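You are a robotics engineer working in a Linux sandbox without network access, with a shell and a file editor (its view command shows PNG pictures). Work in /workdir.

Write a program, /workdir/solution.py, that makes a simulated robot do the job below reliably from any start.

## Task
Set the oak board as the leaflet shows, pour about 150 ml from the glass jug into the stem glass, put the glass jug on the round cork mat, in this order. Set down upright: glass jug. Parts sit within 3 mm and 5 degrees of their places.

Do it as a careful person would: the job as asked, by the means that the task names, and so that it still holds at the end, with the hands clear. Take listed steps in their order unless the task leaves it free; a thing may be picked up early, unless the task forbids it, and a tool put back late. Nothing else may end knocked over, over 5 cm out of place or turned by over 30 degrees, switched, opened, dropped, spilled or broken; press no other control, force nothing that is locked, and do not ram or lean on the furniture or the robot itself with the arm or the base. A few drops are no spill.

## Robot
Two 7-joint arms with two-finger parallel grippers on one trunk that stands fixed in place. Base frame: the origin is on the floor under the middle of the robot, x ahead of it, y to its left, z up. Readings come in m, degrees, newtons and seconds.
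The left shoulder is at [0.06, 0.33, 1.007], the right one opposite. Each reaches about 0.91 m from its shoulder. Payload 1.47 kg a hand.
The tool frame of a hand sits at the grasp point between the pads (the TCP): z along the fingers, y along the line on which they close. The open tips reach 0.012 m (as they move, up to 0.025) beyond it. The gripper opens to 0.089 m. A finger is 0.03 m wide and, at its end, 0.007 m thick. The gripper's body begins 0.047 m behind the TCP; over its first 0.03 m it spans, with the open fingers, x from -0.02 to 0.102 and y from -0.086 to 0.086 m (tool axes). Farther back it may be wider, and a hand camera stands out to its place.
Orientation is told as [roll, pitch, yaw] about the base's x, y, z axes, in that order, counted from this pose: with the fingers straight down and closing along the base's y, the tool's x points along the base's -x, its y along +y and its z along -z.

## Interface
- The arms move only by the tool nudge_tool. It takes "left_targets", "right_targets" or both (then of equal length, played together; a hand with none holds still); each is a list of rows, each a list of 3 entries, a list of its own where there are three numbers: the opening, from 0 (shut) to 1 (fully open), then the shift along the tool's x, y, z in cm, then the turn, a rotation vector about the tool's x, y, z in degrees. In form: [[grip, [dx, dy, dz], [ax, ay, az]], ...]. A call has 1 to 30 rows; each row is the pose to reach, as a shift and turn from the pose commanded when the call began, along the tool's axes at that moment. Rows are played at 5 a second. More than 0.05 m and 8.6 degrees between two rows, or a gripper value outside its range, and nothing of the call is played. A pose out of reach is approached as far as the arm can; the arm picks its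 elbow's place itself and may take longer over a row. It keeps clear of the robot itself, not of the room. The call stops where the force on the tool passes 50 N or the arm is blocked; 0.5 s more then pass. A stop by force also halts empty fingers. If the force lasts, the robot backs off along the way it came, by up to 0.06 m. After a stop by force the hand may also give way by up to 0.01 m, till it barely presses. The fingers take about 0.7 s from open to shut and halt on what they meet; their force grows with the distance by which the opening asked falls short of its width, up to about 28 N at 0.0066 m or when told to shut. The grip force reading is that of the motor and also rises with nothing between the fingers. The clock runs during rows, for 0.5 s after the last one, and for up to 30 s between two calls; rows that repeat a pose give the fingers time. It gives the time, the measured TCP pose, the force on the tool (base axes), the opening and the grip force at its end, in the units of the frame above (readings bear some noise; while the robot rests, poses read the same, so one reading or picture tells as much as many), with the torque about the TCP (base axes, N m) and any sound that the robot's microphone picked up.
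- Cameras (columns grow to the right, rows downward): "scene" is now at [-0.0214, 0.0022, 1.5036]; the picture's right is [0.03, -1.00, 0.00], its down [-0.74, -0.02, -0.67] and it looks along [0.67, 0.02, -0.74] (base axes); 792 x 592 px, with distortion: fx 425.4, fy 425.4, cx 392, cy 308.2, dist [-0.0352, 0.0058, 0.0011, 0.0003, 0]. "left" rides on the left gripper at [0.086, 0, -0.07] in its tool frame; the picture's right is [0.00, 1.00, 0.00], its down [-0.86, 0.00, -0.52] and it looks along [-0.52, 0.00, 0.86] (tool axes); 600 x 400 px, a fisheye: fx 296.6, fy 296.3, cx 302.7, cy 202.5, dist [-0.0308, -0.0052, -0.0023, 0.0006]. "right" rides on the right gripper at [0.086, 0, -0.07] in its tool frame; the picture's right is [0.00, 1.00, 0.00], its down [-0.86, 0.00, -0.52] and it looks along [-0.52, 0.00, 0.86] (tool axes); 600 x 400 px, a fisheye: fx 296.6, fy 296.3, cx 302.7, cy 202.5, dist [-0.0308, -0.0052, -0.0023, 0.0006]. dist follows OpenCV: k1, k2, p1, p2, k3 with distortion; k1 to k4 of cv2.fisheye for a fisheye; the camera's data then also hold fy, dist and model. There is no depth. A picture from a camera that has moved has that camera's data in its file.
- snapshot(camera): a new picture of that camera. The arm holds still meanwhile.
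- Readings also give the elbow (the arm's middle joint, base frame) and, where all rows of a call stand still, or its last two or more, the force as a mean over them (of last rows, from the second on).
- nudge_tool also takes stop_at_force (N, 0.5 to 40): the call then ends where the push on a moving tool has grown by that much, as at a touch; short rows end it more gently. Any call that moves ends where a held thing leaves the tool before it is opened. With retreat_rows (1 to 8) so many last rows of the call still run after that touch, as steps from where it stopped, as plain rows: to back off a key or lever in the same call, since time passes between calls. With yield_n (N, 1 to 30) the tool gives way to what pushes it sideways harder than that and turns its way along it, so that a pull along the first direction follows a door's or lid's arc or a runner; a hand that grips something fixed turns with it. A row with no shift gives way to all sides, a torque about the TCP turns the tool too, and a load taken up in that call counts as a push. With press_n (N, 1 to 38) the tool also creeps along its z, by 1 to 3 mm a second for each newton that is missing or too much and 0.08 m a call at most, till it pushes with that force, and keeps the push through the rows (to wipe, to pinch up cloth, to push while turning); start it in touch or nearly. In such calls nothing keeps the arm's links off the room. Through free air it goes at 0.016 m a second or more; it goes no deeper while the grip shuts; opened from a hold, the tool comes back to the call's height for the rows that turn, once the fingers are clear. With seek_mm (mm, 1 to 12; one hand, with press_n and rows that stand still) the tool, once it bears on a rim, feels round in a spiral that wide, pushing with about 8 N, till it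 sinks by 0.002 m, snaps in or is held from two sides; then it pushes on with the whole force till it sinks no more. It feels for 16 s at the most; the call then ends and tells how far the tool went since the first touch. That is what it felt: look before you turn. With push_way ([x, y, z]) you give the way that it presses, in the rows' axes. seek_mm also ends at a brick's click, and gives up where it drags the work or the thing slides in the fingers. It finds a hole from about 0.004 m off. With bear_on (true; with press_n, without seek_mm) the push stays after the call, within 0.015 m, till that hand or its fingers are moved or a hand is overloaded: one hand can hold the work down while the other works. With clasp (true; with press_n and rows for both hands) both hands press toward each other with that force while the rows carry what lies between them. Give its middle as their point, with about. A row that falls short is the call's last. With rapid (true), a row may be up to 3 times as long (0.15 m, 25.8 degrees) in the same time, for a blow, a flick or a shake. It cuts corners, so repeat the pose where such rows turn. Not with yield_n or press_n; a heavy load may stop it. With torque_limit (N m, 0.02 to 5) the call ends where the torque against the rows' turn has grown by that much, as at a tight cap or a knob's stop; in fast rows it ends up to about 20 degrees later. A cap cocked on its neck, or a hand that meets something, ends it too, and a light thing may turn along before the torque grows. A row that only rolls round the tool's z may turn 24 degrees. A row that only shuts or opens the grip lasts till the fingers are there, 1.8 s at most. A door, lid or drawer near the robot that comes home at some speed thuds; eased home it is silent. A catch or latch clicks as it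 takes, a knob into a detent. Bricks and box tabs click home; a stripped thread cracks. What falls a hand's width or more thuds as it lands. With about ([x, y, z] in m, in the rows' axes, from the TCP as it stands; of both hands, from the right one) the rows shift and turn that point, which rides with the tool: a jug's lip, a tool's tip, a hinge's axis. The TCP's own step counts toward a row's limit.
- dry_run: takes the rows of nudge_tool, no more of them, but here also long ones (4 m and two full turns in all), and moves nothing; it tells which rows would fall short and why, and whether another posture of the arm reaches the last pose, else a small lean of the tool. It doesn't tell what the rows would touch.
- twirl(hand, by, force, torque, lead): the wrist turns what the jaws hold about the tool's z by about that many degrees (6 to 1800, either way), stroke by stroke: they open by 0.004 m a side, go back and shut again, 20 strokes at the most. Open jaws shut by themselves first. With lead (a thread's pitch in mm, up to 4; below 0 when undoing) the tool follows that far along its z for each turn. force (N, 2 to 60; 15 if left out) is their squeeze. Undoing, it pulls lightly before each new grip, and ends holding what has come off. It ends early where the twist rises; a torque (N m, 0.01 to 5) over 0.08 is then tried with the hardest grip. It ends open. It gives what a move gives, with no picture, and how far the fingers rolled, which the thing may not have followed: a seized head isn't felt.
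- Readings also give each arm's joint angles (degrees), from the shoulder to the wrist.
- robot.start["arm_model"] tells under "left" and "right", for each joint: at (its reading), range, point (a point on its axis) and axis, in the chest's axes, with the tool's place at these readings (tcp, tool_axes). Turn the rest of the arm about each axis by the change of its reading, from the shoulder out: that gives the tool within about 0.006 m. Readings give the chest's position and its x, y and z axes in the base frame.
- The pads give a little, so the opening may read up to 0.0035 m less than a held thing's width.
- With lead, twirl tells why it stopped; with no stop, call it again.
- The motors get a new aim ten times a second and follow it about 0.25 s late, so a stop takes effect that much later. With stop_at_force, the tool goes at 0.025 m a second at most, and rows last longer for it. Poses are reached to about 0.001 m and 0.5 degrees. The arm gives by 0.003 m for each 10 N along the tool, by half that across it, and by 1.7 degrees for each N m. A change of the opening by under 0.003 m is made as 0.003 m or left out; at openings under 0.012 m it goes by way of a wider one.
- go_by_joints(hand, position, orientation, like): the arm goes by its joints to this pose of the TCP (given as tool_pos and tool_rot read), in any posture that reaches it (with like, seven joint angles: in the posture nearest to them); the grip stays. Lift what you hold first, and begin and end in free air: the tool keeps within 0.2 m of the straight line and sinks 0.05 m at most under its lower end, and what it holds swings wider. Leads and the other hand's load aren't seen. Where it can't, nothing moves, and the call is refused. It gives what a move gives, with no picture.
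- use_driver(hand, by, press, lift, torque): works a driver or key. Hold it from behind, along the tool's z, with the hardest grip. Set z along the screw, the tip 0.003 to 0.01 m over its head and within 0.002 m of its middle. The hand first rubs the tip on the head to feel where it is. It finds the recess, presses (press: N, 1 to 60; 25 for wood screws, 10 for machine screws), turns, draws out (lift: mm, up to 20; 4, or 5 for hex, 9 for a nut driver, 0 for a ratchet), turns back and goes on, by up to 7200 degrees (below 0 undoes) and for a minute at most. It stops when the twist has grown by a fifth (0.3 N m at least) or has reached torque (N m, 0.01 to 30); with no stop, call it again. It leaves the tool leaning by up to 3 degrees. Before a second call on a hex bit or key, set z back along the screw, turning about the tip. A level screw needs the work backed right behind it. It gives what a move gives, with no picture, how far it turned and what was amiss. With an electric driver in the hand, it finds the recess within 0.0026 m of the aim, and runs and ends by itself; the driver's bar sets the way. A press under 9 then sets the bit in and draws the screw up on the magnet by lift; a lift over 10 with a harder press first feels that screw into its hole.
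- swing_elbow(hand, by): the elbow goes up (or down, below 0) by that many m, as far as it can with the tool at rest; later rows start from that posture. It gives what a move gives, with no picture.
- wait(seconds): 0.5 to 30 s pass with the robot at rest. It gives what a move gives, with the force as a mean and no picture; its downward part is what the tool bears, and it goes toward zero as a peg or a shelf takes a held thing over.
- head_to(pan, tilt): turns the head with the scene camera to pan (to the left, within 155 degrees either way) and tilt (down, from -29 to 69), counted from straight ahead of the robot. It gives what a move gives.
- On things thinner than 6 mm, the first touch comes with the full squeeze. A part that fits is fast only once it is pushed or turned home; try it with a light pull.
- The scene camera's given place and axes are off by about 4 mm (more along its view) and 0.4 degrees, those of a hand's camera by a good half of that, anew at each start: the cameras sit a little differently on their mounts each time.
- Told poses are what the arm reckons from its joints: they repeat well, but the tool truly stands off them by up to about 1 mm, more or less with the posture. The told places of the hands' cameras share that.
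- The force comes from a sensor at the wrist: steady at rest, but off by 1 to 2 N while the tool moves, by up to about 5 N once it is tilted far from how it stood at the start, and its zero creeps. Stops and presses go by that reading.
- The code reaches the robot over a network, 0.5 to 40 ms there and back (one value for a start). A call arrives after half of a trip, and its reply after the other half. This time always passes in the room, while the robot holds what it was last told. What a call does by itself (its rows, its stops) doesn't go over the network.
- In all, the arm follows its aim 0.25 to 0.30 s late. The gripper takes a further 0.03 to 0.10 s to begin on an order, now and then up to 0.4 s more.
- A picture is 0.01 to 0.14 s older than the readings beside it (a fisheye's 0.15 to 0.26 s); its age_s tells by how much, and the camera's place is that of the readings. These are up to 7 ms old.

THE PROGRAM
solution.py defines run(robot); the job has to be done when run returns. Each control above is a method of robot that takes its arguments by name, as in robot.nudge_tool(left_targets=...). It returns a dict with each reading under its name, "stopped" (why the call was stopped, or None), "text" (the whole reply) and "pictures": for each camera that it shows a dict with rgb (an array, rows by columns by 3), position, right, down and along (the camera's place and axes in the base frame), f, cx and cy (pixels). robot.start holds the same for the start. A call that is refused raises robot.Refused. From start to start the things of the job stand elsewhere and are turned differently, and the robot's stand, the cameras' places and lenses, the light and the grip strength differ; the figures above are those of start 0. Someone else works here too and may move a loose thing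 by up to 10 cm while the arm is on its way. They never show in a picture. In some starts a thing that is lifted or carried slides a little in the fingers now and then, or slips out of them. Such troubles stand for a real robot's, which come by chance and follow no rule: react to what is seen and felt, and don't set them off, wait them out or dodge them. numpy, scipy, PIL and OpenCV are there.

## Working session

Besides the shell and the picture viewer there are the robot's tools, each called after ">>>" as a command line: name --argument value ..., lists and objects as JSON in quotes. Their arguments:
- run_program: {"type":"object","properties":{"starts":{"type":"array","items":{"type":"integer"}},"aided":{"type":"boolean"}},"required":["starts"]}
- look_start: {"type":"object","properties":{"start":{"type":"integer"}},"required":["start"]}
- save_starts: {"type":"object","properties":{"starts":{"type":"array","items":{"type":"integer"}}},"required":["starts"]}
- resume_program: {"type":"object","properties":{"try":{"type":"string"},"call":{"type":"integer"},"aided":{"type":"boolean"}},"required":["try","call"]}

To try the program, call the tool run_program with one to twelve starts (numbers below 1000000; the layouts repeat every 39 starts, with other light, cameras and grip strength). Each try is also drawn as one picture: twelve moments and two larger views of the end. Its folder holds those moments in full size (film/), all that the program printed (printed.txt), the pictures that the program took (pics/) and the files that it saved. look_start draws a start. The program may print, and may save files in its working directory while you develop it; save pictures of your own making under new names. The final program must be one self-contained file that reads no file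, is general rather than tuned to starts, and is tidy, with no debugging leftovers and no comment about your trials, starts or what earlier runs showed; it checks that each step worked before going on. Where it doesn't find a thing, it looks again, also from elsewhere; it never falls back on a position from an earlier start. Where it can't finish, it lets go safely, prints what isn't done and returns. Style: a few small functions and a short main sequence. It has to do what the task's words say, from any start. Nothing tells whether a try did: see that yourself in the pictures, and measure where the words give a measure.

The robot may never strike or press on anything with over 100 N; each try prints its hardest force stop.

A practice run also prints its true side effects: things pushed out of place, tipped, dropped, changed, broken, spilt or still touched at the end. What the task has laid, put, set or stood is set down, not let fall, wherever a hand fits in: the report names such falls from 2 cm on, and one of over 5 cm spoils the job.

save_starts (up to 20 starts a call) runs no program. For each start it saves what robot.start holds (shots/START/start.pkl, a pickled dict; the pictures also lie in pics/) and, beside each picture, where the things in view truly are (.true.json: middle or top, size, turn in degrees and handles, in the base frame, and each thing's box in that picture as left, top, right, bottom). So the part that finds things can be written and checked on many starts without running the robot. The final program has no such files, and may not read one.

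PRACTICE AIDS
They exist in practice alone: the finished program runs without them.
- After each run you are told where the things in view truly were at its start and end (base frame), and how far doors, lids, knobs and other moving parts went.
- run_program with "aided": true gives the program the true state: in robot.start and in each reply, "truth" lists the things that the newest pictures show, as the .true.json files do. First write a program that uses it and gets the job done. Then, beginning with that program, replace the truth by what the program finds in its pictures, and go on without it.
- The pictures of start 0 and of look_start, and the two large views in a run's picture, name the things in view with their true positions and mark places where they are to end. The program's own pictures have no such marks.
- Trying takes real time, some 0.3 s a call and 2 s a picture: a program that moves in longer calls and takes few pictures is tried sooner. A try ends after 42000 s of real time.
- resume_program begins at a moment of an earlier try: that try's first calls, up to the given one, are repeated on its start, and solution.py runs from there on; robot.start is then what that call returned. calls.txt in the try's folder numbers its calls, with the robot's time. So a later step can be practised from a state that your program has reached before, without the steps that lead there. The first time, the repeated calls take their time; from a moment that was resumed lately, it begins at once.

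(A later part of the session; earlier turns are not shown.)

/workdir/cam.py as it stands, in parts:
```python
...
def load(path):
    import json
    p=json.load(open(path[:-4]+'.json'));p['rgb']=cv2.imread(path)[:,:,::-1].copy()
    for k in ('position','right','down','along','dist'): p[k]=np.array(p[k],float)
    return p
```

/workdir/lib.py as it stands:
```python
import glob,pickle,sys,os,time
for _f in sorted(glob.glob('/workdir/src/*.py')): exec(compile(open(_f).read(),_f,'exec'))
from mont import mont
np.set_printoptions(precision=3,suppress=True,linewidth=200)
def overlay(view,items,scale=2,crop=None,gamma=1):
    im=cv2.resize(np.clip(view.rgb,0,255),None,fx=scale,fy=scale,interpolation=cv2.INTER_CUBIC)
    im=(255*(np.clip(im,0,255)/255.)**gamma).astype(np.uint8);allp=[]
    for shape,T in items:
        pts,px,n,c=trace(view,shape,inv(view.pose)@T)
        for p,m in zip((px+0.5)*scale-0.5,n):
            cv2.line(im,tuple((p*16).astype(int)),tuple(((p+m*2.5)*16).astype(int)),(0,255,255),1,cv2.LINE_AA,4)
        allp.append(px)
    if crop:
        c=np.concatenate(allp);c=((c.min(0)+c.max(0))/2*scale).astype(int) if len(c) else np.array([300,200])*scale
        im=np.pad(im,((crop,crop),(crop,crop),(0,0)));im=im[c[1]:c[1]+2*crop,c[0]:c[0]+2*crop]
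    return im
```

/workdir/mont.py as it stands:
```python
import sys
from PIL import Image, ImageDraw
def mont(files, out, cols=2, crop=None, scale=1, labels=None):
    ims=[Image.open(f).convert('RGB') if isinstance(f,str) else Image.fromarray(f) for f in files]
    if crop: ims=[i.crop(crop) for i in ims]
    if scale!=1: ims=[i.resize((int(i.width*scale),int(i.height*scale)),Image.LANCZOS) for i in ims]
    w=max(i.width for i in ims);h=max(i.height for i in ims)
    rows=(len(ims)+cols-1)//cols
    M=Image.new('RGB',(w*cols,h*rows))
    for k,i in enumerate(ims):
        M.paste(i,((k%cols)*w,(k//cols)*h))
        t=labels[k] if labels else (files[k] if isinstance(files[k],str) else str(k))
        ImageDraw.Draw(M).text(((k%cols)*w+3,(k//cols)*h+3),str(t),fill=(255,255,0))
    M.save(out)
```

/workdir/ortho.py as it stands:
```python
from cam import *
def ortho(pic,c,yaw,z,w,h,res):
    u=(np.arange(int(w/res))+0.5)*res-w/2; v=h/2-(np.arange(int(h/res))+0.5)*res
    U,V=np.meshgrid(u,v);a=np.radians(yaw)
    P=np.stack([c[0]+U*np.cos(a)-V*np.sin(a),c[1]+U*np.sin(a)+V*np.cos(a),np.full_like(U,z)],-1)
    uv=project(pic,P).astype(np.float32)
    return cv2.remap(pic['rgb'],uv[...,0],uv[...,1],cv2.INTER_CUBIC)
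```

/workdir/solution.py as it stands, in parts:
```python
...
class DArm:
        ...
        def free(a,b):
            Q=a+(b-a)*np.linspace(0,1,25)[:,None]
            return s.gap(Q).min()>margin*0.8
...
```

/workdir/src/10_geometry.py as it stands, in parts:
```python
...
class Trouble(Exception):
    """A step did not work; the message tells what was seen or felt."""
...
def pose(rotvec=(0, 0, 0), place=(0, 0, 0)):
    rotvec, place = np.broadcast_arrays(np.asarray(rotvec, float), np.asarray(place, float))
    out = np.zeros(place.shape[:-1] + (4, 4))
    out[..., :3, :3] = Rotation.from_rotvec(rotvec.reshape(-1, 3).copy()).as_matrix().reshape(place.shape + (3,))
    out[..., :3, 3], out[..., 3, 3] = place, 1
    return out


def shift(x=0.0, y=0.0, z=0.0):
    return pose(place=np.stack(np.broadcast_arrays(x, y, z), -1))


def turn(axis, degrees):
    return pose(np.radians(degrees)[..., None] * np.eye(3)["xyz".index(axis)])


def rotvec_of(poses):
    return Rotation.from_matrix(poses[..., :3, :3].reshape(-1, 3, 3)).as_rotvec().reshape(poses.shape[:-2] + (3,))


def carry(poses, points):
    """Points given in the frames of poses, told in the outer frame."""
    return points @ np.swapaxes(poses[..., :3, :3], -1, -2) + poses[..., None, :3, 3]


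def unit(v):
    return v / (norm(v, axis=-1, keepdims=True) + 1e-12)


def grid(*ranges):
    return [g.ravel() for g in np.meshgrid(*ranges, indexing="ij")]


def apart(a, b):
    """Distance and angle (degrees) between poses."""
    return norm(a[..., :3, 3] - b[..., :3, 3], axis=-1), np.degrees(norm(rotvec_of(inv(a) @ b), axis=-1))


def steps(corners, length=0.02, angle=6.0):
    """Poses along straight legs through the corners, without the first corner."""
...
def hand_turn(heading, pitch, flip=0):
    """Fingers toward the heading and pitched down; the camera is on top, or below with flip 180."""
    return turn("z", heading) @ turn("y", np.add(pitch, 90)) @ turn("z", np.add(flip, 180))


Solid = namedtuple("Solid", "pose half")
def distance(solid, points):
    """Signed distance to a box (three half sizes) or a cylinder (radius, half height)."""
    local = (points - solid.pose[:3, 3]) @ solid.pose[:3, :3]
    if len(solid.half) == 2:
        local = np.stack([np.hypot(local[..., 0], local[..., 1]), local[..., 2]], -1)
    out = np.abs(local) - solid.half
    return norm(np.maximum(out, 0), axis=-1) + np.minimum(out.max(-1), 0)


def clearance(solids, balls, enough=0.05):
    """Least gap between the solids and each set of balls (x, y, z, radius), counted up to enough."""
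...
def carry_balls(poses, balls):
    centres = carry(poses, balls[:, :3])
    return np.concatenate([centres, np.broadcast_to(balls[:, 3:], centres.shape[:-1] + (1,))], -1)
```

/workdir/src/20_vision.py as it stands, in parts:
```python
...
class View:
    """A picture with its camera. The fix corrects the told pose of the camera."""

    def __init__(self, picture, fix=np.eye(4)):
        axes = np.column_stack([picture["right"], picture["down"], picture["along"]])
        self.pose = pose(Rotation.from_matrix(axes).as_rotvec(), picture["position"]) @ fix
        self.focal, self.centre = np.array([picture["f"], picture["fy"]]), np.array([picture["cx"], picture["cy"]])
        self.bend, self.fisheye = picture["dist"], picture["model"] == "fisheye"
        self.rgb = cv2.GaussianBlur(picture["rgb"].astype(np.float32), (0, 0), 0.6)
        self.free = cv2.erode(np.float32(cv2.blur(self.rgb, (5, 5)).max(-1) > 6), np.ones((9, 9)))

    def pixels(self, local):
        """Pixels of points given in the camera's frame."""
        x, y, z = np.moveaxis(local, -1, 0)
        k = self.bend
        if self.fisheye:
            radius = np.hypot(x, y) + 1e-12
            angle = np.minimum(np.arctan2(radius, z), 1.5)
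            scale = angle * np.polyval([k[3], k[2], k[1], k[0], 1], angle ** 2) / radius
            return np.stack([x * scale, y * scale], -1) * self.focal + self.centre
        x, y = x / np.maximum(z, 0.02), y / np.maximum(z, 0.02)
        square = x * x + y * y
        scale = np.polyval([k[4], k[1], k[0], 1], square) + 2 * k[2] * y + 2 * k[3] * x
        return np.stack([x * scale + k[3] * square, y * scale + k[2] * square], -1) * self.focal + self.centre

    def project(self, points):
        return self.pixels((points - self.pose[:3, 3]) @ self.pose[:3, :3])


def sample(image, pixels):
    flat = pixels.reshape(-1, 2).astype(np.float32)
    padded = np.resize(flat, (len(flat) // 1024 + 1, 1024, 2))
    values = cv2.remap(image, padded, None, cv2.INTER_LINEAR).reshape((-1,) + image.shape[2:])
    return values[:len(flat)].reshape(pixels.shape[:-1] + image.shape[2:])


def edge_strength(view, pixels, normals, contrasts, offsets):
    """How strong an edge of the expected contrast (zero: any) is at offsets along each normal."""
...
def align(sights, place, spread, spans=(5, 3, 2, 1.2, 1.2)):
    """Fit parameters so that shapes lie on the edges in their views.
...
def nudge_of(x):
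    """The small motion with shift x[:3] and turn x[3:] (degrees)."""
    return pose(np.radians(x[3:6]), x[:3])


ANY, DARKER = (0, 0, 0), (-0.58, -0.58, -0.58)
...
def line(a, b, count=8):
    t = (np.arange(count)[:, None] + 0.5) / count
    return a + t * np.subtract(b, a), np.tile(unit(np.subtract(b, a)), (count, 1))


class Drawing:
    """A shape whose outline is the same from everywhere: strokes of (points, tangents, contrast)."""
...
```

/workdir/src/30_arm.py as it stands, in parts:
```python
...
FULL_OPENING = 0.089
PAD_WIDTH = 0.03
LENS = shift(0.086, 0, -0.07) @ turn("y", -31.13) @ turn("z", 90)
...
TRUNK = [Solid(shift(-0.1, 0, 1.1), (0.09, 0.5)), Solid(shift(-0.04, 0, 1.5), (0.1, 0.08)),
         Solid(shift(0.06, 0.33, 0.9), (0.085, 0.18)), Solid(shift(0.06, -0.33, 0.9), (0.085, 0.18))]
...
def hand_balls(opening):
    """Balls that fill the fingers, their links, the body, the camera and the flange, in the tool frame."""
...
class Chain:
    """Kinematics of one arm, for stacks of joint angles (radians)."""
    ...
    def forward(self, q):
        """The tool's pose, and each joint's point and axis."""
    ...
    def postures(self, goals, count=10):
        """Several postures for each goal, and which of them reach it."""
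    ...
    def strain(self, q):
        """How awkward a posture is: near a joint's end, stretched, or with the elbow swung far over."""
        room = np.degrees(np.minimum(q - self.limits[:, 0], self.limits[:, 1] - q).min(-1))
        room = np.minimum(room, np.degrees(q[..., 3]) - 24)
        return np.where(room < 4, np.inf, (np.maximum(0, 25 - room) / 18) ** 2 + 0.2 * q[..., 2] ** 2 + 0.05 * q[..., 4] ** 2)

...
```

View /workdir/start0/pics/000_scene.png

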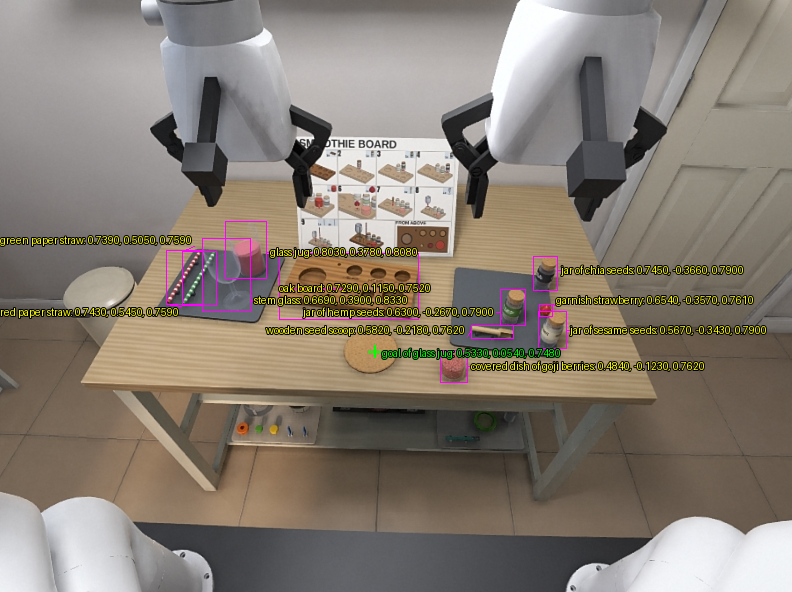

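```bash
cd /workdir && ls -t v | head -60; cat meas.py meas2.py | head -120; ls runs runs/005_start15 runs/005_start15/pics | head -80
```

```text
b.png
a.png
s3.png
s2.png
s4.png
s1.png
s0.png
from lib import *
S=pickle.load(open('runs/005_start15/shots.pkl','rb'))
FIX={'left':nudge_of([0.0018,-0.00085,-0.0019,-0.22,0.05,0.05]),'right':nudge_of([-0.00106,0.00065,-0.002,-0.1,0.1,-0.03])}
V=[]
for s in S:
    v=View(s['pic'],FIX[s['side']]);v.side=s['side'];v.tag=s['tag']
    if v.side=='left': v.pose=shift(0,0.001,-0.0007)@v.pose
    V.append(v)
def side(v,T,w,z0,z1,res,gamma=0.8,gain=1,xdir=None):
    e=(inv(T)@v.pose)[:3,3];a=np.arctan2(e[1],e[0])+np.pi/2 if xdir is None else xdir
    u,z=np.meshgrid(np.arange(-w,w,res),np.arange(z1,z0,-res))
    P=np.stack([u*np.cos(a),u*np.sin(a),z],-1)
    px=v.project(carry(T,P)).astype(np.float32)
    im=cv2.remap(v.rgb,px,None,cv2.INTER_CUBIC);m=im.mean((0,1));im=m+(im-m)*gain
    im=np.uint8(255*(np.clip(im,0,255)/255)**gamma)
    for k in np.arange(np.ceil(z0*100),z1*100):
        y=int((z1-k/100)/res);cv2.putText(im,str(int(k*10)),(0,y+4),0,0.4,(255,255,0))
        for j in np.arange(-int(w*100),int(w*100)+1): cv2.circle(im,(int((w+j/100)/res),y),1,(0,255,255),-1)
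    return im
if __name__=='__main__':
    jug=np.array([0.388,0.341])+0.0145*np.array([np.cos(np.radians(53)),np.sin(np.radians(53))])
    J=shift(*jug,0.748)@turn('z',53)
    SC=shift(0.375,-0.268,0.762)@turn('x',95)@shift(z=-0.046)
    mont([side(V[14],shift(0.409,-0.179,0.748),0.03,-0.01,0.095,0.0002),side(V[21],shift(0.535,-0.263,0.748),0.03,-0.01,0.095,0.0002),side(V[23],shift(0.393,-0.388,0.748),0.03,-0.01,0.095,0.0002),side(V[14],shift(0.447,-0.275,0.748),0.03,-0.01,0.095,0.0002),side(V[17],SC,0.03,-0.01,0.095,0.0002),side(V[19],SC,0.03,-0.01,0.095,0.0002)],'v/a.png',6)
    ST=shift(0.529,0.327,0.759)@turn('z',53)@turn('y',90)@shift(z=-0.095)
    mont([side(V[27],shift(0.469,0.448,0.748),0.05,-0.02,0.2,0.0003,gain=1.5),side(V[25],shift(0.469,0.448,0.748),0.05,-0.02,0.2,0.0003,gain=2),side(V[25],J,0.05,-0.02,0.2,0.0003,gain=2),side(V[24],J@shift(z=0.12)@turn('y',90),0.05,-0.11,0.11,0.0003,gain=2,xdir=np.pi/2),side(V[29],ST,0.05,-0.02,0.2,0.0003)],'v/b.png',5)
from meas import *
BLUER=(-0.6,0,0.8);REDDER=(0.8,-0.6,0)
def fitT(shape,Vs,T,spread=[0.002]*3+[0.01]*3,mid=0):
    x,sh=align([(v,shape) for v in Vs],lambda x,v,s:inv(v.pose)@T@shift(z=mid)@nudge_of(x)@shift(z=-mid),spread)
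    return T@shift(z=mid)@nudge_of(x)@shift(z=-mid),x,sh
def profile(Vs,T,prof,contrast,span=4):
    out=[]
    sh=Lathe([(prof,contrast)]);Z=[];D=[];W=[]
    offs=np.arange(-span,span+.01,0.1)
    for v in Vs:
        P=inv(v.pose)@T;pts,px,n,c=trace(v,sh,P);s=edge_strength(v,px,n,c,offs)
        J=np.sum((v.pixels(carry(P,pts+0.001*unit(pts*[1,1,0])))-px)*n,1)
        Z+=list(pts[:,2]*1000);D+=list(offs[s.argmax(1)]/J+1000*norm(pts[:,:2],axis=1))
    Z,D=np.round(Z,1),np.array(D)
    return [(float(z),round(float(np.median(D[Z==z])),1)) for z in np.unique(Z)]
def ring(Vs,T,z,r,facing,fixr=False):
    sh=Lathe([([(0,1),(2,1)],ANY)],[(0,r,facing)],0.03);sh.sides=sh.sides[:0]
    x,s=align([(v,sh) for v in Vs],lambda x,v,s:inv(v.pose)@T@shift(z=z/1000+x[0])@np.diag([1+x[1],1+x[1],1,1]),[0.003,1e-4 if fixr else 0.05],(3,2,1.2))
    return round(z+x[0]*1000,1),round(r*(1+x[1]),1),round(s,2)
bp=[(0,10.5),(3,13),(8,14.3),(14,13),(20,9.3),(25,4.5),(27,0.5)]
berry=Lathe([(bp,REDDER)])
Tb,x,sh=fitT(berry,V[14:17],shift(0.409,-0.179,0.748),[0.002,0.002,0.0003,.01,.01,.01]);print('berry',x,sh,profile(V[14:16],Tb,bp,REDDER))
jar=Lathe([([(29,20.3),(57,20.3)],ANY),([(70,17),(85,17.7)],ANY)],[(29,20.3,0),(57,20.3,0),(85,17.7,1)])
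Vj=[V[i] for i in (21,14,20,17,10)]
Tj,x,sh=fitT(jar,Vj,shift(0.535,-0.263,0.748));print('jar',x,sh,profile(Vj[:1],Tj,[(29,20.3),(57,20.3)],ANY)[::4],profile(Vj[:1],Tj,[(69,17),(85,17.7)],ANY),profile(Vj[:1],Tj,[(12,16.7),(26,16.7)],ANY,2))
print([ring(Vj,Tj,*r,True) for r in [(29,20.3,0),(57,20.3,0),(85,17.7,1),(69,17,0)]])
dish=Lathe([([(0,27),(44,27)],ANY),([(5,23.5),(36,23.5)],REDDER)],[(44,27,1),(0,27,-1)],0.05)
Vd=[V[i] for i in (14,17,20,19)]
Td,x,sh=fitT(dish,Vd,shift(0.447,-0.275,0.748));print('dish',x,sh,profile(Vd,Td,[(0,27),(44,27)],ANY,2.5)[::3],profile(Vd,Td,[(3,23.5),(40,23.5)],REDDER)[::2],ring(Vd,Td,44,27,1),ring(Vd,Td,0,27,-1))
gp=[(75,12),(80,19),(90,28),(100,32.5),(115,34.5),(130,34.5),(150,33),(170,31)]
glass=Lathe([(gp,BLUER),([(15,4.5),(70,4.5)],BLUER)],[(1,34,2)],0.02)
Vg=[V[i] for i in (24,25,26,27,28)]
Tg,x,sh=fitT(glass,Vg,shift(0.469,0.448,0.748));print('glass',x,sh,profile(Vg,Tg,gp,BLUER,3)[::3],profile(Vg,Tg,[(5,4.5),(73,4.5)],BLUER,2)[::4],ring(Vg,Tg,1,34,2))
jp=[(2,34.5),(120,37.5)];lp=[(6,31.5),(78,33.5)]
jug=Lathe([(jp,BLUER),(lp,REDDER)],[(120,37.5,2)],0.03);Vu=[V[i] for i in (24,25,26,28)]
Tu,x,sh=fitT(jug,Vu,shift(0.388,0.341,0.748)@turn('z',53)@shift(0.0195));print('jug',x,sh,profile(Vu,Tu,jp,BLUER,2)[::6],profile(Vu,Tu,lp,REDDER)[::4],ring(Vu,Tu,120,37.5,2),ring(Vu,Tu,81,33.5,2),ring(Vu[1:],Tu,4,31.5,0,True))
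Ts=shift(0.375,-0.268,0.762)@turn('x',95)@shift(z=-0.046)
sp=[(0,6),(57,6),(64,10)];scoop=Lathe([(sp,ANY)],[(0,6,-1)])
Ts,x,sh=fitT(scoop,V[17:20],Ts,[0.002]*3+[2,2,.01],0.04);print('scoop',x,sh,profile(V[17:20],Ts,sp,ANY)[::2])
mont([overlay(V[14],[(berry,Tb)],3,200),overlay(V[20],[(dish,Td)],2.5,200),overlay(V[28],[(glass,Tg)],1.7,200),overlay(V[25],[(jug,Tu),(glass,Tg)],1.7,200)],'v/a.png',4)
from ortho import ortho
P=lambda i:dict(S[i]['pic'],position=V[i].pose[:3,3],right=V[i].pose[:3,0],down=V[i].pose[:3,1],along=V[i].pose[:3,2])
from cam import load
mont([ortho(load('runs/003_start15/pics/032_right.png'),(0.465,-0.294),-88,0.748,0.3,0.3,0.0005),ortho(load('runs/003_start15/pics/030_left.png'),(0.48,0.364),53,0.748,0.3,0.3,0.0005)],'v/b.png',2)
runs:
003_start15
004_start15
005_start15
006_start14
006_start15
006_start21

runs/005_start15:
calls.txt
film
film.png
pics
printed.txt
shots.pkl
solution.py

runs/005_start15/pics:
000_left.json
000_left.png
000_right.json
000_right.png
000_scene.json
000_scene.png
001_left.json
001_left.png
002_right.json
002_right.png
007_left.json
007_left.png
009_left.json
009_left.png
012_left.json
012_left.png
014_left.json
014_left.png
017_left.json
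017_left.png
020_left.json
020_left.png
024_right.json
024_right.png
026_right.json
026_right.png
029_right.json
029_right.png
031_right.json
031_right.png
034_right.json
034_right.png
037_right.json
037_right.png
041_right.json
041_right.png
043_right.json
043_right.png
045_right.json
045_right.png
049_right.json
049_right.png
052_right.json
052_right.png
054_right.json
054_right.png
058_right.json
058_right.png
060_right.json
060_right.png
064_right.json
064_right.png
068_right.json
068_right.png
073_left.json
073_left.png
077_left.json
077_left.png
079_left.json
079_left.png
082_left.json
082_left.png
```

```bash
cd /workdir && cat > t.py <<'E'
from lib import *
S=pickle.load(open('runs/005_start15/shots.pkl','rb'))
print([(i,s['tag']) for i,s in enumerate(S)])
mont([S[i]['pic']['rgb'] for i in (3,14,17,20,25,29)],'v/a.png',3)
E
python3 t.py
```

```text
[(0, 'start'), (1, 'start'), (2, 'board'), (3, 'board'), (4, 'board'), (5, 'board'), (6, 'board'), (7, 'board'), (8, 'board'), (9, 'board'), (10, 'board'), (11, 'board'), (12, 'board'), (13, 'board'), (14, 'strawberry'), (15, 'strawberry'), (16, 'strawberry'), (17, 'scoop'), (18, 'scoop'), (19, 'scoop'), (20, 'dish'), (21, 'hemp'), (22, 'sesame'), (23, 'chia'), (24, 'jug'), (25, 'jug'), (26, 'jug'), (27, 'stem'), (28, 'stem'), (29, 'green'), (30, 'grip'), (31, 'grip'), (32, 'own'), (33, 'grip'), (34, 'own'), (35, 'grip'), (36, 'own'), (37, 'grip'), (38, 'grip'), (39, 'grip'), (40, 'grip'), (41, 'grip'), (42, 'grip')]
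```

View /workdir/v/a.png

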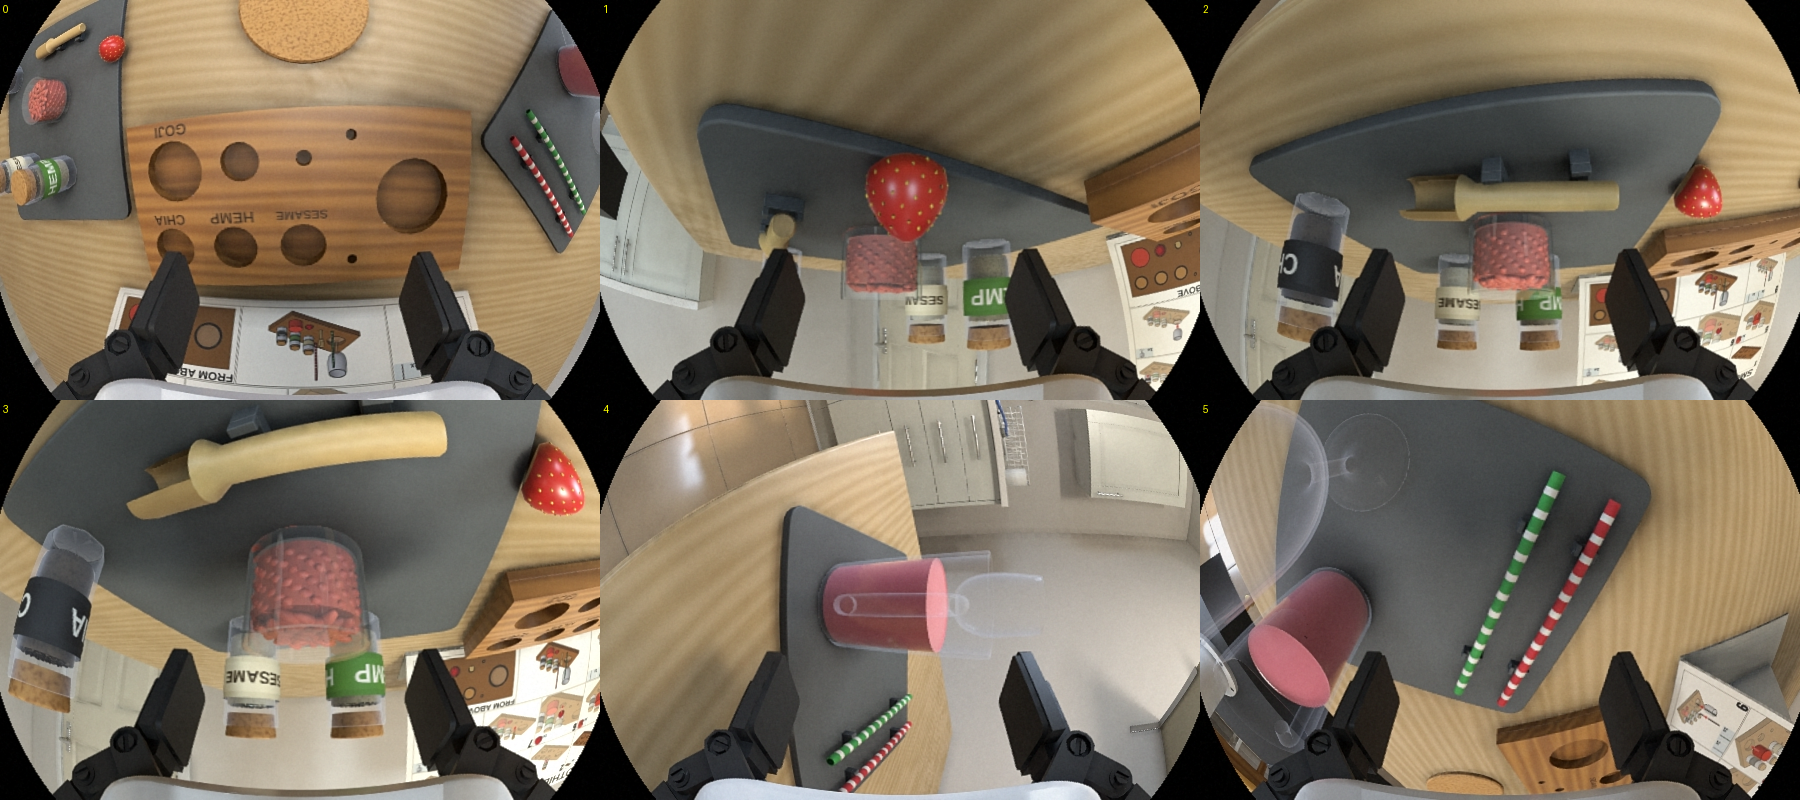

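```bash
cd /workdir && cat > t.py <<'E'
from lib import *
import json
D={}
for s in range(39):
    T={}
    for c in ('scene','left','right'):
        for x in json.load(open(f'shots/{s}/pics/000_{c}.true.json'))['things']: T[x['name']]=x
    b=np.array(T['oak board']['centre'])
    for n,x in T.items(): D.setdefault(n,[]).append(np.array(x.get('centre',x.get('top')))[:2]-b[:2])
    st=pickle.load(open(f'shots/{s}/start.pkl','rb'))
    D.setdefault('head',[]).append(st['head pan, tilt']);D.setdefault('lt',[]).append(st['left_tool_pos']);D.setdefault('rt',[]).append(st['right_tool_pos'])
for n,v in D.items(): print(n,len(v),np.min(v,0),np.median(v,0),np.max(v,0))
mont([f'shots/{s}/pics/000_scene.png' for s in (1,2,3,7,10,11,16,21,22,27,32,36)],'v/a.png',3,crop=(100,150,700,470))
E
python3 t.py
```

```text
oak board 39 [0. 0.] [0. 0.] [0. 0.]
stem glass 39 [-0.195  0.247] [-0.05  0.37] [0.097 0.482]
jar of sesame seeds 39 [-0.246 -0.559] [-0.081 -0.412] [ 0.121 -0.12 ]
jar of hemp seeds 39 [-0.303 -0.516] [-0.055 -0.291] [ 0.007 -0.119]
jar of chia seeds 39 [-0.233 -0.522] [-0.078 -0.384] [ 0.029 -0.236]
covered dish of goji berries 39 [-0.245 -0.483] [-0.122 -0.324] [ 0.028 -0.181]
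garnish strawberry 39 [-0.256 -0.536] [-0.12  -0.344] [-0.023 -0.178]
wooden seed scoop 39 [-0.229 -0.349] [-0.189 -0.308] [-0.147 -0.272]
red paper straw 39 [-0.229  0.237] [-0.074  0.376] [0.134 0.483]
green paper straw 39 [-0.189  0.277] [-0.066  0.383] [0.103 0.454]
glass jug 39 [-0.188  0.263] [-0.062  0.382] [0.101 0.503]
round cork mat 39 [-0.218 -0.118] [-0.185 -0.006] [-0.166  0.069]
head 39 [-5.8 43.9] [ 0.6 48.4] [12.  56.9]
lt 39 [0.242 0.062 1.191] [0.341 0.15  1.246] [0.385 0.249 1.294]
rt 39 [ 0.283 -0.246  1.17 ] [ 0.339 -0.121  1.242] [ 0.386 -0.038  1.299]
```

View /workdir/v/a.png

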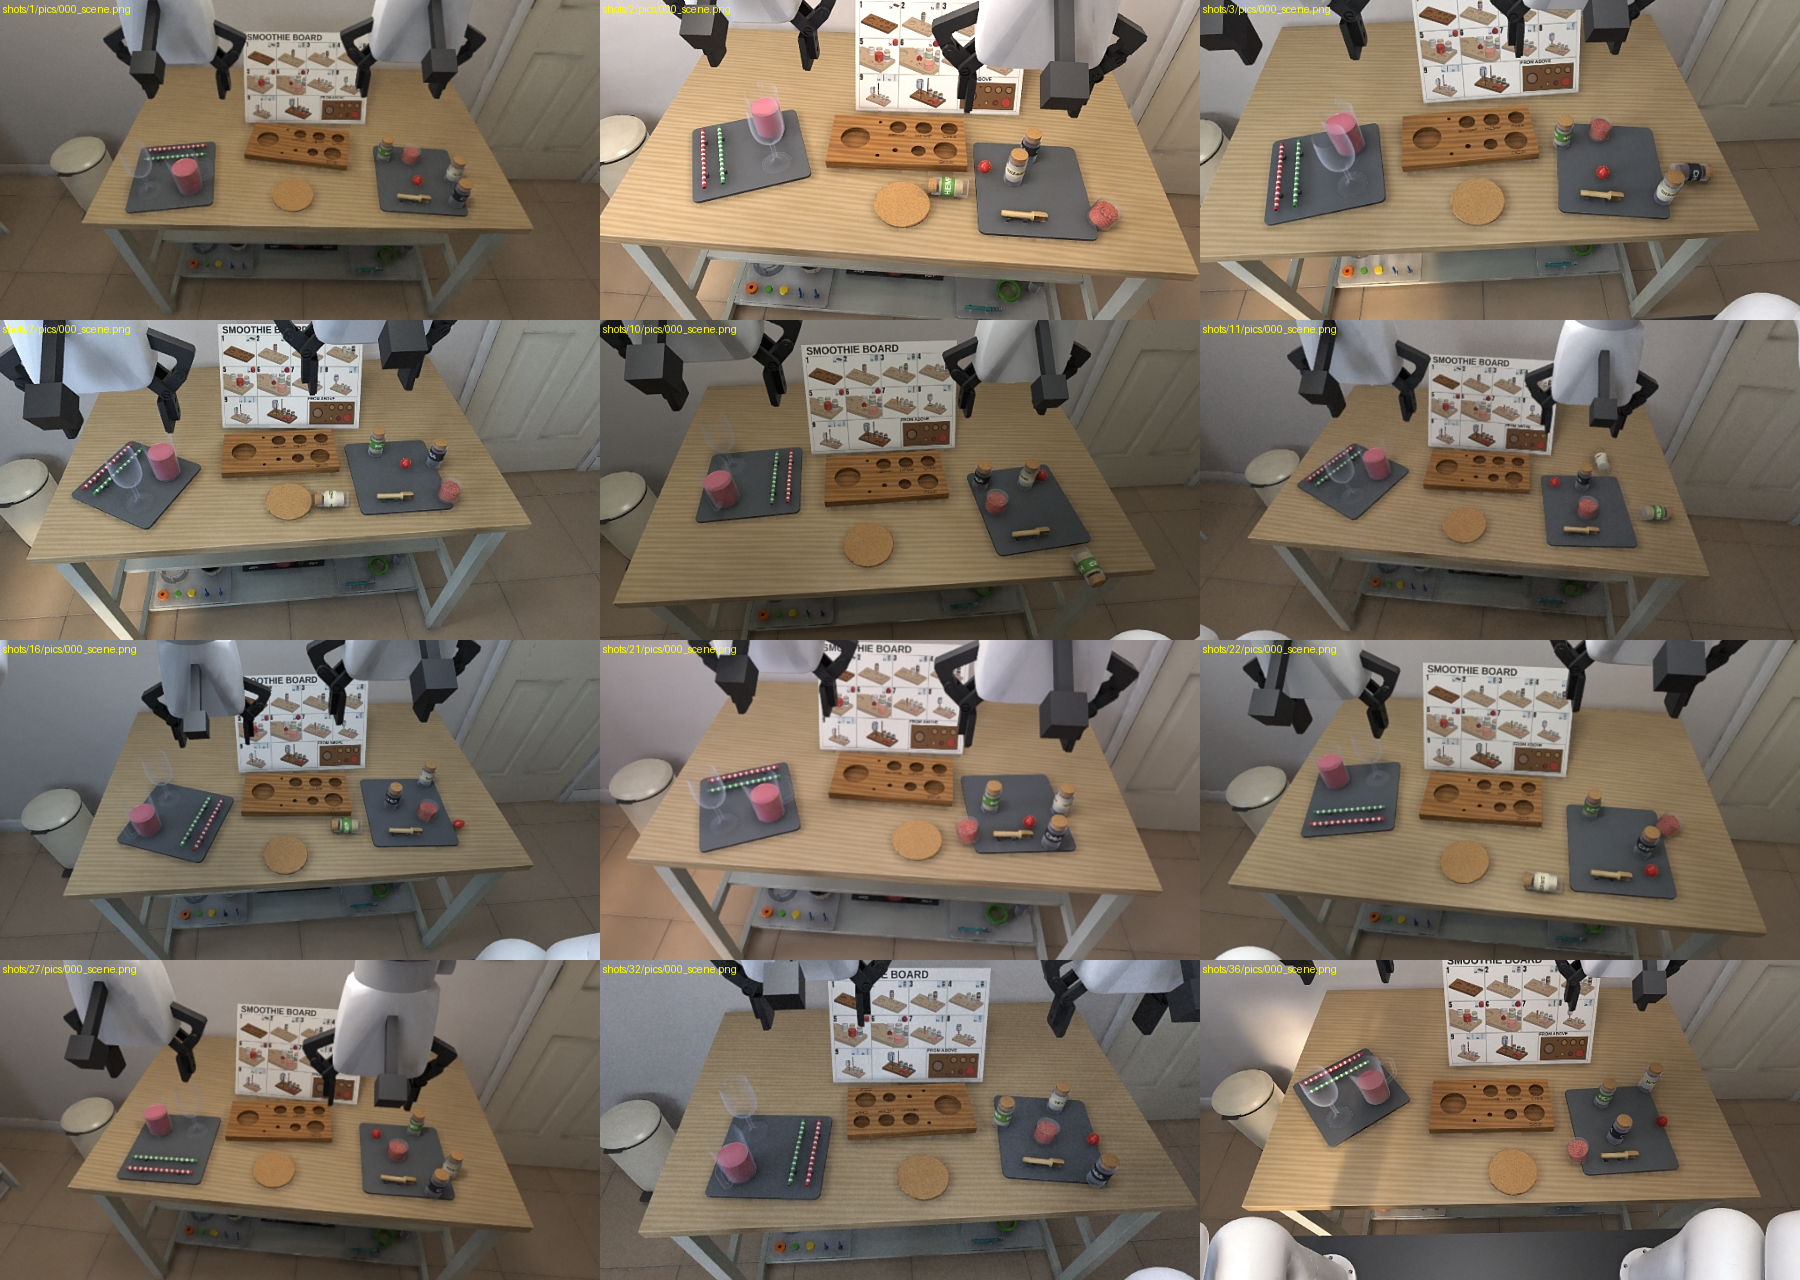

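```bash
cd /workdir && python3 - <<'E'
import re
p='src/10_geometry.py';s=open(p).read()
s=s.replace('''    """Signed distance to a box (three half sizes) or a cylinder (radius, half height)."""
    local = (points - solid.pose[:3, 3]) @ solid.pose[:3, :3]
    if len(solid.half) == 2:
        local = np.stack([np.hypot(local[..., 0], local[..., 1]), local[..., 2]], -1)
''','''    """Signed distance to a box (three half sizes), a cylinder (radius, half height) or a ball (radius)."""
    local = (points - solid.pose[:3, 3]) @ solid.pose[:3, :3]
    folded = 4 - len(solid.half)
    local = np.concatenate([norm(local[..., :folded], axis=-1, keepdims=True), local[..., folded:]], -1)
''')
open(p,'w').write(s)
p='src/20_vision.py';s=open(p).read()
s=s.replace('''    """A picture with its camera. The fix corrects the told pose of the camera."""

    def __init__(self, picture, fix=np.eye(4)):''','''    """A picture with its camera, and a mask of where it is free of the robot's own parts."""

    def __init__(self, picture):''').replace('picture["position"]) @ fix','picture["position"])')
s=s.replace('''np.ones((9, 9)))

''','''np.ones((9, 9)))
        self.free[-32:] = 0

''',1)
s=s.replace('''@ self.pose[:3, :3])


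def sample''','''@ self.pose[:3, :3])

    def hide(self, balls):
        """Mask the hull of the balls."""
        around = unit(np.column_stack(grid(*[(-1, 0, 1)] * 3)))
        local = carry(inv(self.pose), (balls[:, None, :3] + balls[:, None, 3:] * around).reshape(-1, 3))
        if local[:, 2].min() > 0.02 and (self.fisheye or unit(local)[:, 2].min() > 0.4):
            cv2.fillConvexPoly(self.free, cv2.convexHull(np.int32(self.pixels(local))), 0)


def sample''')
open(p,'w').write(s)
E
cat > src/35_motion.py <<'E'


def finger_outline():
    """Edges of the open fingers that stand against the background in the hand's own picture."""
    edges = np.array([[(15, 50.9, 10.5), (15, 47.4, 10.5)], [(11, 44.4, 10.35), (-11, 44.4, 10.35)],
                      [(-15, 44.75, 8), (-15, 44.75, -22)], [(15, 52.1, 0), (15, 52.1, 10)],
                      [(15, 53.05, -22), (15, 53.05, -7)]])
    return Drawing([(*line(a / 1000, b / 1000, int(norm(b - a))), DARKER)
                    for a, b in [*edges, *edges[:, ::-1] * (1, -1, 1)]], faint=0.2)


class Arm:
    """One arm with its gripper and its camera."""

    def __init__(self, robot, side):
        self.robot, self.side, self.chain = robot, side, Chain(robot.start, side)
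        self.outward = 1 if side == "left" else -1
        self.opening, self.load = FULL_OPENING, np.zeros((0, 4))
        self.read(robot.start)
        sight = View(robot.start["pictures"][side]), finger_outline()
        error, _ = align([sight], lambda x, *_: inv(LENS @ nudge_of(x)), [0.002] * 3 + [0.2] * 3, (8, 5, 3, 2, 1.2, 1.2))
        self.lens = LENS @ nudge_of(error)

    def read(self, reply):
        turned = Rotation.from_euler("xyz", reply[f"{self.side}_tool_rot"], degrees=True)
        self.tool = pose(turned.as_rotvec(), reply[f"{self.side}_tool_pos"]) @ turn("y", 180)
        self.q, self.width = np.radians(reply[f"{self.side}_joint angles"]), reply[f"{self.side}_width"]
        self.force = np.array(reply.get(f"{self.side}_mean force", reply[f"{self.side}_force"]))
        return reply.get("stopped")

    def wait(self, seconds=0.5):
        self.read(self.robot.wait(seconds=seconds))

    def play(self, path, **options):
        """Run through the poses, five a second. Tells why it stopped, if it did."""
        for first in range(0, len(path), 30):
            rows = [[min(self.opening / FULL_OPENING, 1), list(100 * step[:3, 3]), list(np.degrees(rotvec_of(step)))]
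                    for step in inv(self.tool) @ path[first:first + 30]]
            stopped = self.read(self.robot.nudge_tool(**{f"{self.side}_targets": rows}, **options))
            if stopped:
                return stopped

    def move(self, *corners, length=0.02, angle=6.0, **options):
        """Go in straight legs through free air and come to rest."""
        stopped = self.play([*steps([self.tool, *corners], length, angle), corners[-1], corners[-1]], **options)
        far, wide = apart(self.tool, corners[-1])
        if stopped or far > 0.005 or wide > 3:
            raise Trouble(f"the {self.side} hand fell {1000 * far:.0f} mm and {wide:.0f} degrees short ({stopped})")

    def grip(self, opening):
        self.opening = opening
        self.play([self.tool] * 3)

    def balls(self, q, hand=None):
        hand = np.vstack([hand_balls(self.width), self.load]) if hand is None else hand
        return np.concatenate([self.chain.balls(q), carry_balls(self.chain.forward(q)[0], hand)], -2)

    def solids(self):
        rough = np.vstack([(0, 0, -0.04, 0.09), (0.07, 0, -0.09, 0.05), hand_balls(0)[-3:], self.load])
        return [Solid(pose(place=ball[:3]), ball[3:]) for ball in self.balls(self.q, rough)]

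    def gap(self, q, solids, hand=None):
        balls = self.balls(q, hand)
        return np.minimum(clearance(solids, balls), clearance(TRUNK, balls[..., 2:, :]))

    def leg_gap(self, a, b, solids):
        """The least gap on joint moves from a to b; negative where the tool strays further than the robot lets it."""
        share = np.linspace(0, 1, 28)[:, None, None]
        trail = a + (b - a) * share
        places = self.chain.forward(trail)[0][..., :3, 3]
        stray = norm(places - places[0] - (places[-1] - places[0]) * share, axis=-1).max(0)
        sink = places[[0, -1], :, 2].min(0) - places[..., 2].min(0)
        return np.where((stray < 0.18) & (sink < 0.04), self.gap(trail, solids).min(0), -1)

    def route(self, q, solids):
        """Postures that lead to q by joint moves well clear of the solids, or None."""
        margin = min(ROOM, *self.gap(np.array([self.q, q]), solids) - 0.003)
        if self.leg_gap(self.q, q[None], solids)[0] > margin:
            return [q]
        dice = np.random.default_rng(0)
        for spread in (0.15, 0.25, 0.35, 0.5, 0.7, 0.7):
            vias = (self.q + q) / 2 + dice.normal(0, spread, (100, 7))
            vias = vias[np.isfinite(self.chain.strain(vias))]
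            gaps = np.minimum(self.leg_gap(self.q, vias, solids), self.leg_gap(vias, q, solids))
            if np.any(gaps > margin):
                return [vias[np.argmax(gaps)], q]

    def jump(self, q, solids):
        route = self.route(q, solids)
        if route is None:
            raise Trouble(f"no free way for the {self.side} arm")
        for posture in route:
            goal = self.chain.forward(posture)[0]
            angles = Rotation.from_rotvec(rotvec_of(goal @ turn("y", 180))).as_euler("xyz", degrees=True)
            stopped = self.read(self.robot.go_by_joints(hand=self.side, position=list(goal[:3, 3]),
                                                        orientation=list(angles), like=list(np.degrees(posture))))
            if stopped:
                raise Trouble(f"the {self.side} arm was stopped ({stopped})")
        self.wait()

    def reach(self, goals, solids):
        """Go to whichever of the goals comes easiest."""
        q, reached = self.chain.postures(goals)
        q = q[reached & np.isfinite(self.chain.strain(q)) & (self.gap(q, solids) > ROOM)]
        if not len(q):
            raise Trouble(f"no free posture for the {self.side} arm")
        self.jump(q[np.argmin(self.chain.strain(q) + 0.4 * np.abs(q - self.q).max(-1))], solids)

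    def rest(self, solids):
        goals = shift(0.45, 0.5 * self.outward, 1.1) @ hand_turn(np.arange(0, 360, 45), 90)
        if apart(self.tool, goals[0])[0] > 0.02:
            self.reach(goals, solids)

    def mask(self, view):
        balls = np.vstack([carry_balls(self.tool, hand_balls(self.width)), self.chain.balls(self.q)])
        for part in np.split(balls, [12, 14, 17, 29, 31, *range(34, len(balls))]):
            view.hide(part)

    def look(self):
        view = View(self.robot.snapshot(camera=self.side)["pictures"][self.side])
        view.pose = self.tool @ self.lens
        self.mask(view)
        return view

    def peek(self, spot, heading, elevation, reach, solids):
        """A picture of the spot from about that direction and distance."""
        side, lift, roll = grid((-8, 8), (-4, 4), (0, 90, 180, 270))
        self.reach(pose(place=spot) @ hand_turn(heading + side, elevation + lift, roll) @ shift(z=-reach) @ inv(LENS), solids)
        return self.look()
E
sed -i 's/^PAD_WIDTH = 0.03/ROOM = 0.025/' src/30_arm.py
cat > build.sh <<'E'
#!/bin/sh
# build.sh [dev tails...]
cd /workdir; cat src/*.py "$@" > solution.py; python3 -m py_compile solution.py && wc -l solution.py
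E
cat > collect.py <<'E'


def run(robot):
    import pickle
    T={x['name']:x for x in robot.start['truth']}
    b=np.array(T['oak board']['centre'])
    arms=[Arm(robot,s) for s in ('left','right')]
    base=[Solid(shift(0.6,0,0.7),(0.4,1,0.22)),Solid(shift(b[0]+0.21,b[1],0.88)@turn('y',20),(0.04,0.3,0.16))]
    out=[]
    snap=robot.snapshot
    def keep(v,tag): v.tag=tag;v.rgb=np.uint8(v.rgb.round());v.free=np.uint8(v.free);out.append(v)
    for a,o in (arms,arms[::-1]): a.rest(base+o.solids())
    robot.head_to(pan=0,tilt=52);robot.wait(seconds=0.5)
    r=robot.snapshot(camera='scene');v=View(r['pictures']['scene'])
    for a in arms:a.mask(v)
    keep(v,'scene')
    for a,o in (arms,arms[::-1]):
        spot=b+(-0.09,0.35*a.outward,0.02)
        for h,e,d in ((-70,55,0.38),(0,55,0.36),(45,70,0.36)):
            try: keep(a.peek(spot,h*a.outward,e,d,base+o.solids()),a.side)
            except Exception as x: print(a.side,h,x)
        a.rest(base+o.solids())
    pickle.dump(([v.__dict__ for v in out],r['truth']),open('survey.pkl','wb'))
E
chmod +x build.sh; ./build.sh collect.py
```

```text
520 solution.py
```

>>> run_program --starts '[0,10]' --aided true

```text
start 0: the program ran to its end; ended at 32 s after 29 calls; force stops 0; side effects: none; picture: runs/007_start0/film.png
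truly, at the start (base frame, m): oak board middle [0.729, 0.115, 0.752], turned -98.0 degrees; stem glass middle [0.669, 0.39, 0.833], turned 175.0 degrees; jar of sesame seeds middle [0.567, -0.343, 0.79], turned -106.0 degrees; jar of hemp seeds middle [0.63, -0.267, 0.79], turned -75.0 degrees; jar of chia seeds middle [0.745, -0.366, 0.79], turned 89.0 degrees; covered dish of goji berries middle [0.484, -0.123, 0.762], turned 6.0 degrees; garnish strawberry middle [0.654, -0.357, 0.761], turned 39.0 degrees; wooden seed scoop middle [0.582, -0.218, 0.762], turned 82.0 degrees; red paper straw middle [0.743, 0.545, 0.759], turned -95.0 degrees; green paper straw middle [0.739, 0.505, 0.759], turned -95.0 degrees; glass jug middle [0.803, 0.378, 0.808], turned -95.0 degrees; round cork mat top [0.533, 0.054, 0.748], turned -101.0 degrees
truly, at the end (base frame, m): oak board middle [0.729, 0.115, 0.752], turned -98.0 degrees; stem glass middle [0.669, 0.39, 0.833], turned 175.0 degrees; jar of sesame seeds middle [0.567, -0.343, 0.79], turned -106.0 degrees; jar of hemp seeds middle [0.63, -0.267, 0.79], turned -75.0 degrees; jar of chia seeds middle [0.745, -0.366, 0.79], turned 89.0 degrees; covered dish of goji berries middle [0.484, -0.123, 0.762], turned 6.0 degrees; garnish strawberry middle [0.654, -0.357, 0.761], turned 39.0 degrees; wooden seed scoop middle [0.582, -0.218, 0.762], turned 82.0 degrees; red paper straw middle [0.743, 0.545, 0.759], turned -95.0 degrees; green paper straw middle [0.739, 0.505, 0.759], turned -95.0 degrees; glass jug middle [0.803, 0.378, 0.808], turned -95.0 degrees; round cork mat top [0.533, 0.054, 0.748], turned -101.0 degrees

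start 10: the program ran to its end; ended at 33 s after 29 calls; force stops 0; side effects: none; picture: runs/007_start10/film.png
truly, at the start (base frame, m): oak board middle [0.642, -0.036, 0.752], turned -89.0 degrees; stem glass middle [0.713, 0.386, 0.833], turned 3.0 degrees; jar of sesame seeds middle [0.594, -0.41, 0.79], turned 103.0 degrees; jar of hemp seeds middle [0.339, -0.477, 0.76], turned 98.0 degrees; jar of chia seeds middle [0.597, -0.288, 0.79], turned 116.0 degrees; covered dish of goji berries middle [0.524, -0.309, 0.77], turned -69.0 degrees; garnish strawberry middle [0.618, -0.465, 0.761], turned -89.0 degrees; wooden seed scoop middle [0.436, -0.373, 0.762], turned 94.0 degrees; red paper straw middle [0.663, 0.221, 0.759], turned 93.0 degrees; green paper straw middle [0.661, 0.261, 0.759], turned 93.0 degrees; glass jug middle [0.579, 0.378, 0.808], turned 93.0 degrees; round cork mat top [0.441, 0.014, 0.748], turned -99.0 degrees
truly, at the end (base frame, m): oak board middle [0.642, -0.036, 0.752], turned -89.0 degrees; stem glass middle [0.713, 0.386, 0.833], turned 3.0 degrees; jar of sesame seeds middle [0.594, -0.41, 0.79], turned 103.0 degrees; jar of hemp seeds middle [0.339, -0.477, 0.76], turned 98.0 degrees; jar of chia seeds middle [0.597, -0.288, 0.79], turned 116.0 degrees; covered dish of goji berries middle [0.524, -0.309, 0.77], turned -69.0 degrees; garnish strawberry middle [0.618, -0.465, 0.761], turned -89.0 degrees; wooden seed scoop middle [0.436, -0.373, 0.762], turned 94.0 degrees; red paper straw middle [0.663, 0.221, 0.759], turned 93.0 degrees; green paper straw middle [0.661, 0.261, 0.759], turned 93.0 degrees; glass jug middle [0.579, 0.378, 0.808], turned 93.0 degrees; round cork mat top [0.441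, 0.014, 0.748], turned -99.0 degrees; dark grey board middle [0.528, -0.393, 0.749], turned -85.0 degrees; dark grey board middle [0.657, 0.322, 0.749], turned 3.0 degrees
```

```bash
cd /workdir && cat >> lib.py <<'E'
def thaw(d):
    v=View.__new__(View);v.__dict__.update(d);v.rgb=np.float32(v.rgb);v.free=np.float32(v.free);return v
def survey(s):
    D,T=pickle.load(open(sorted(glob.glob(f'/workdir/runs/*_start{s}/survey.pkl'))[-1],'rb'))
    return [thaw(d) for d in D],T
E
cat > t.py <<'E'
from lib import *
V,T=survey(10)
print([x for x in T if 'grey' in x['name'] or 'leaf' in x['name']],[x['name'] for x in T])
mont([np.uint8(v.rgb*(0.5+0.5*v.free[...,None])+(1-v.free[...,None])*[60,0,60])[slice(100,500) if v.tag=='scene' else slice(None),slice(96,696) if v.tag=='scene' else slice(None)] for v in V],'v/a.png',3)
E
python3 t.py
```

```text
[{'name': 'dark grey board', 'centre': [0.528, -0.393, 0.749], 'size': [0.24, 0.26, 0.019], 'yaw': -85.0, 'tilt': 0, 'foot_top_z': [0.74, 0.759]}, {'name': 'dark grey board', 'centre': [0.657, 0.322, 0.749], 'size': [0.24, 0.26, 0.019], 'yaw': 3.0, 'tilt': 0, 'foot_top_z': [0.74, 0.759]}] ['oak board', 'stem glass', 'jar of sesame seeds', 'jar of hemp seeds', 'jar of chia seeds', 'covered dish of goji berries', 'garnish strawberry', 'wooden seed scoop', 'red paper straw', 'green paper straw', 'glass jug', 'round cork mat', 'dark grey board', 'dark grey board']
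```

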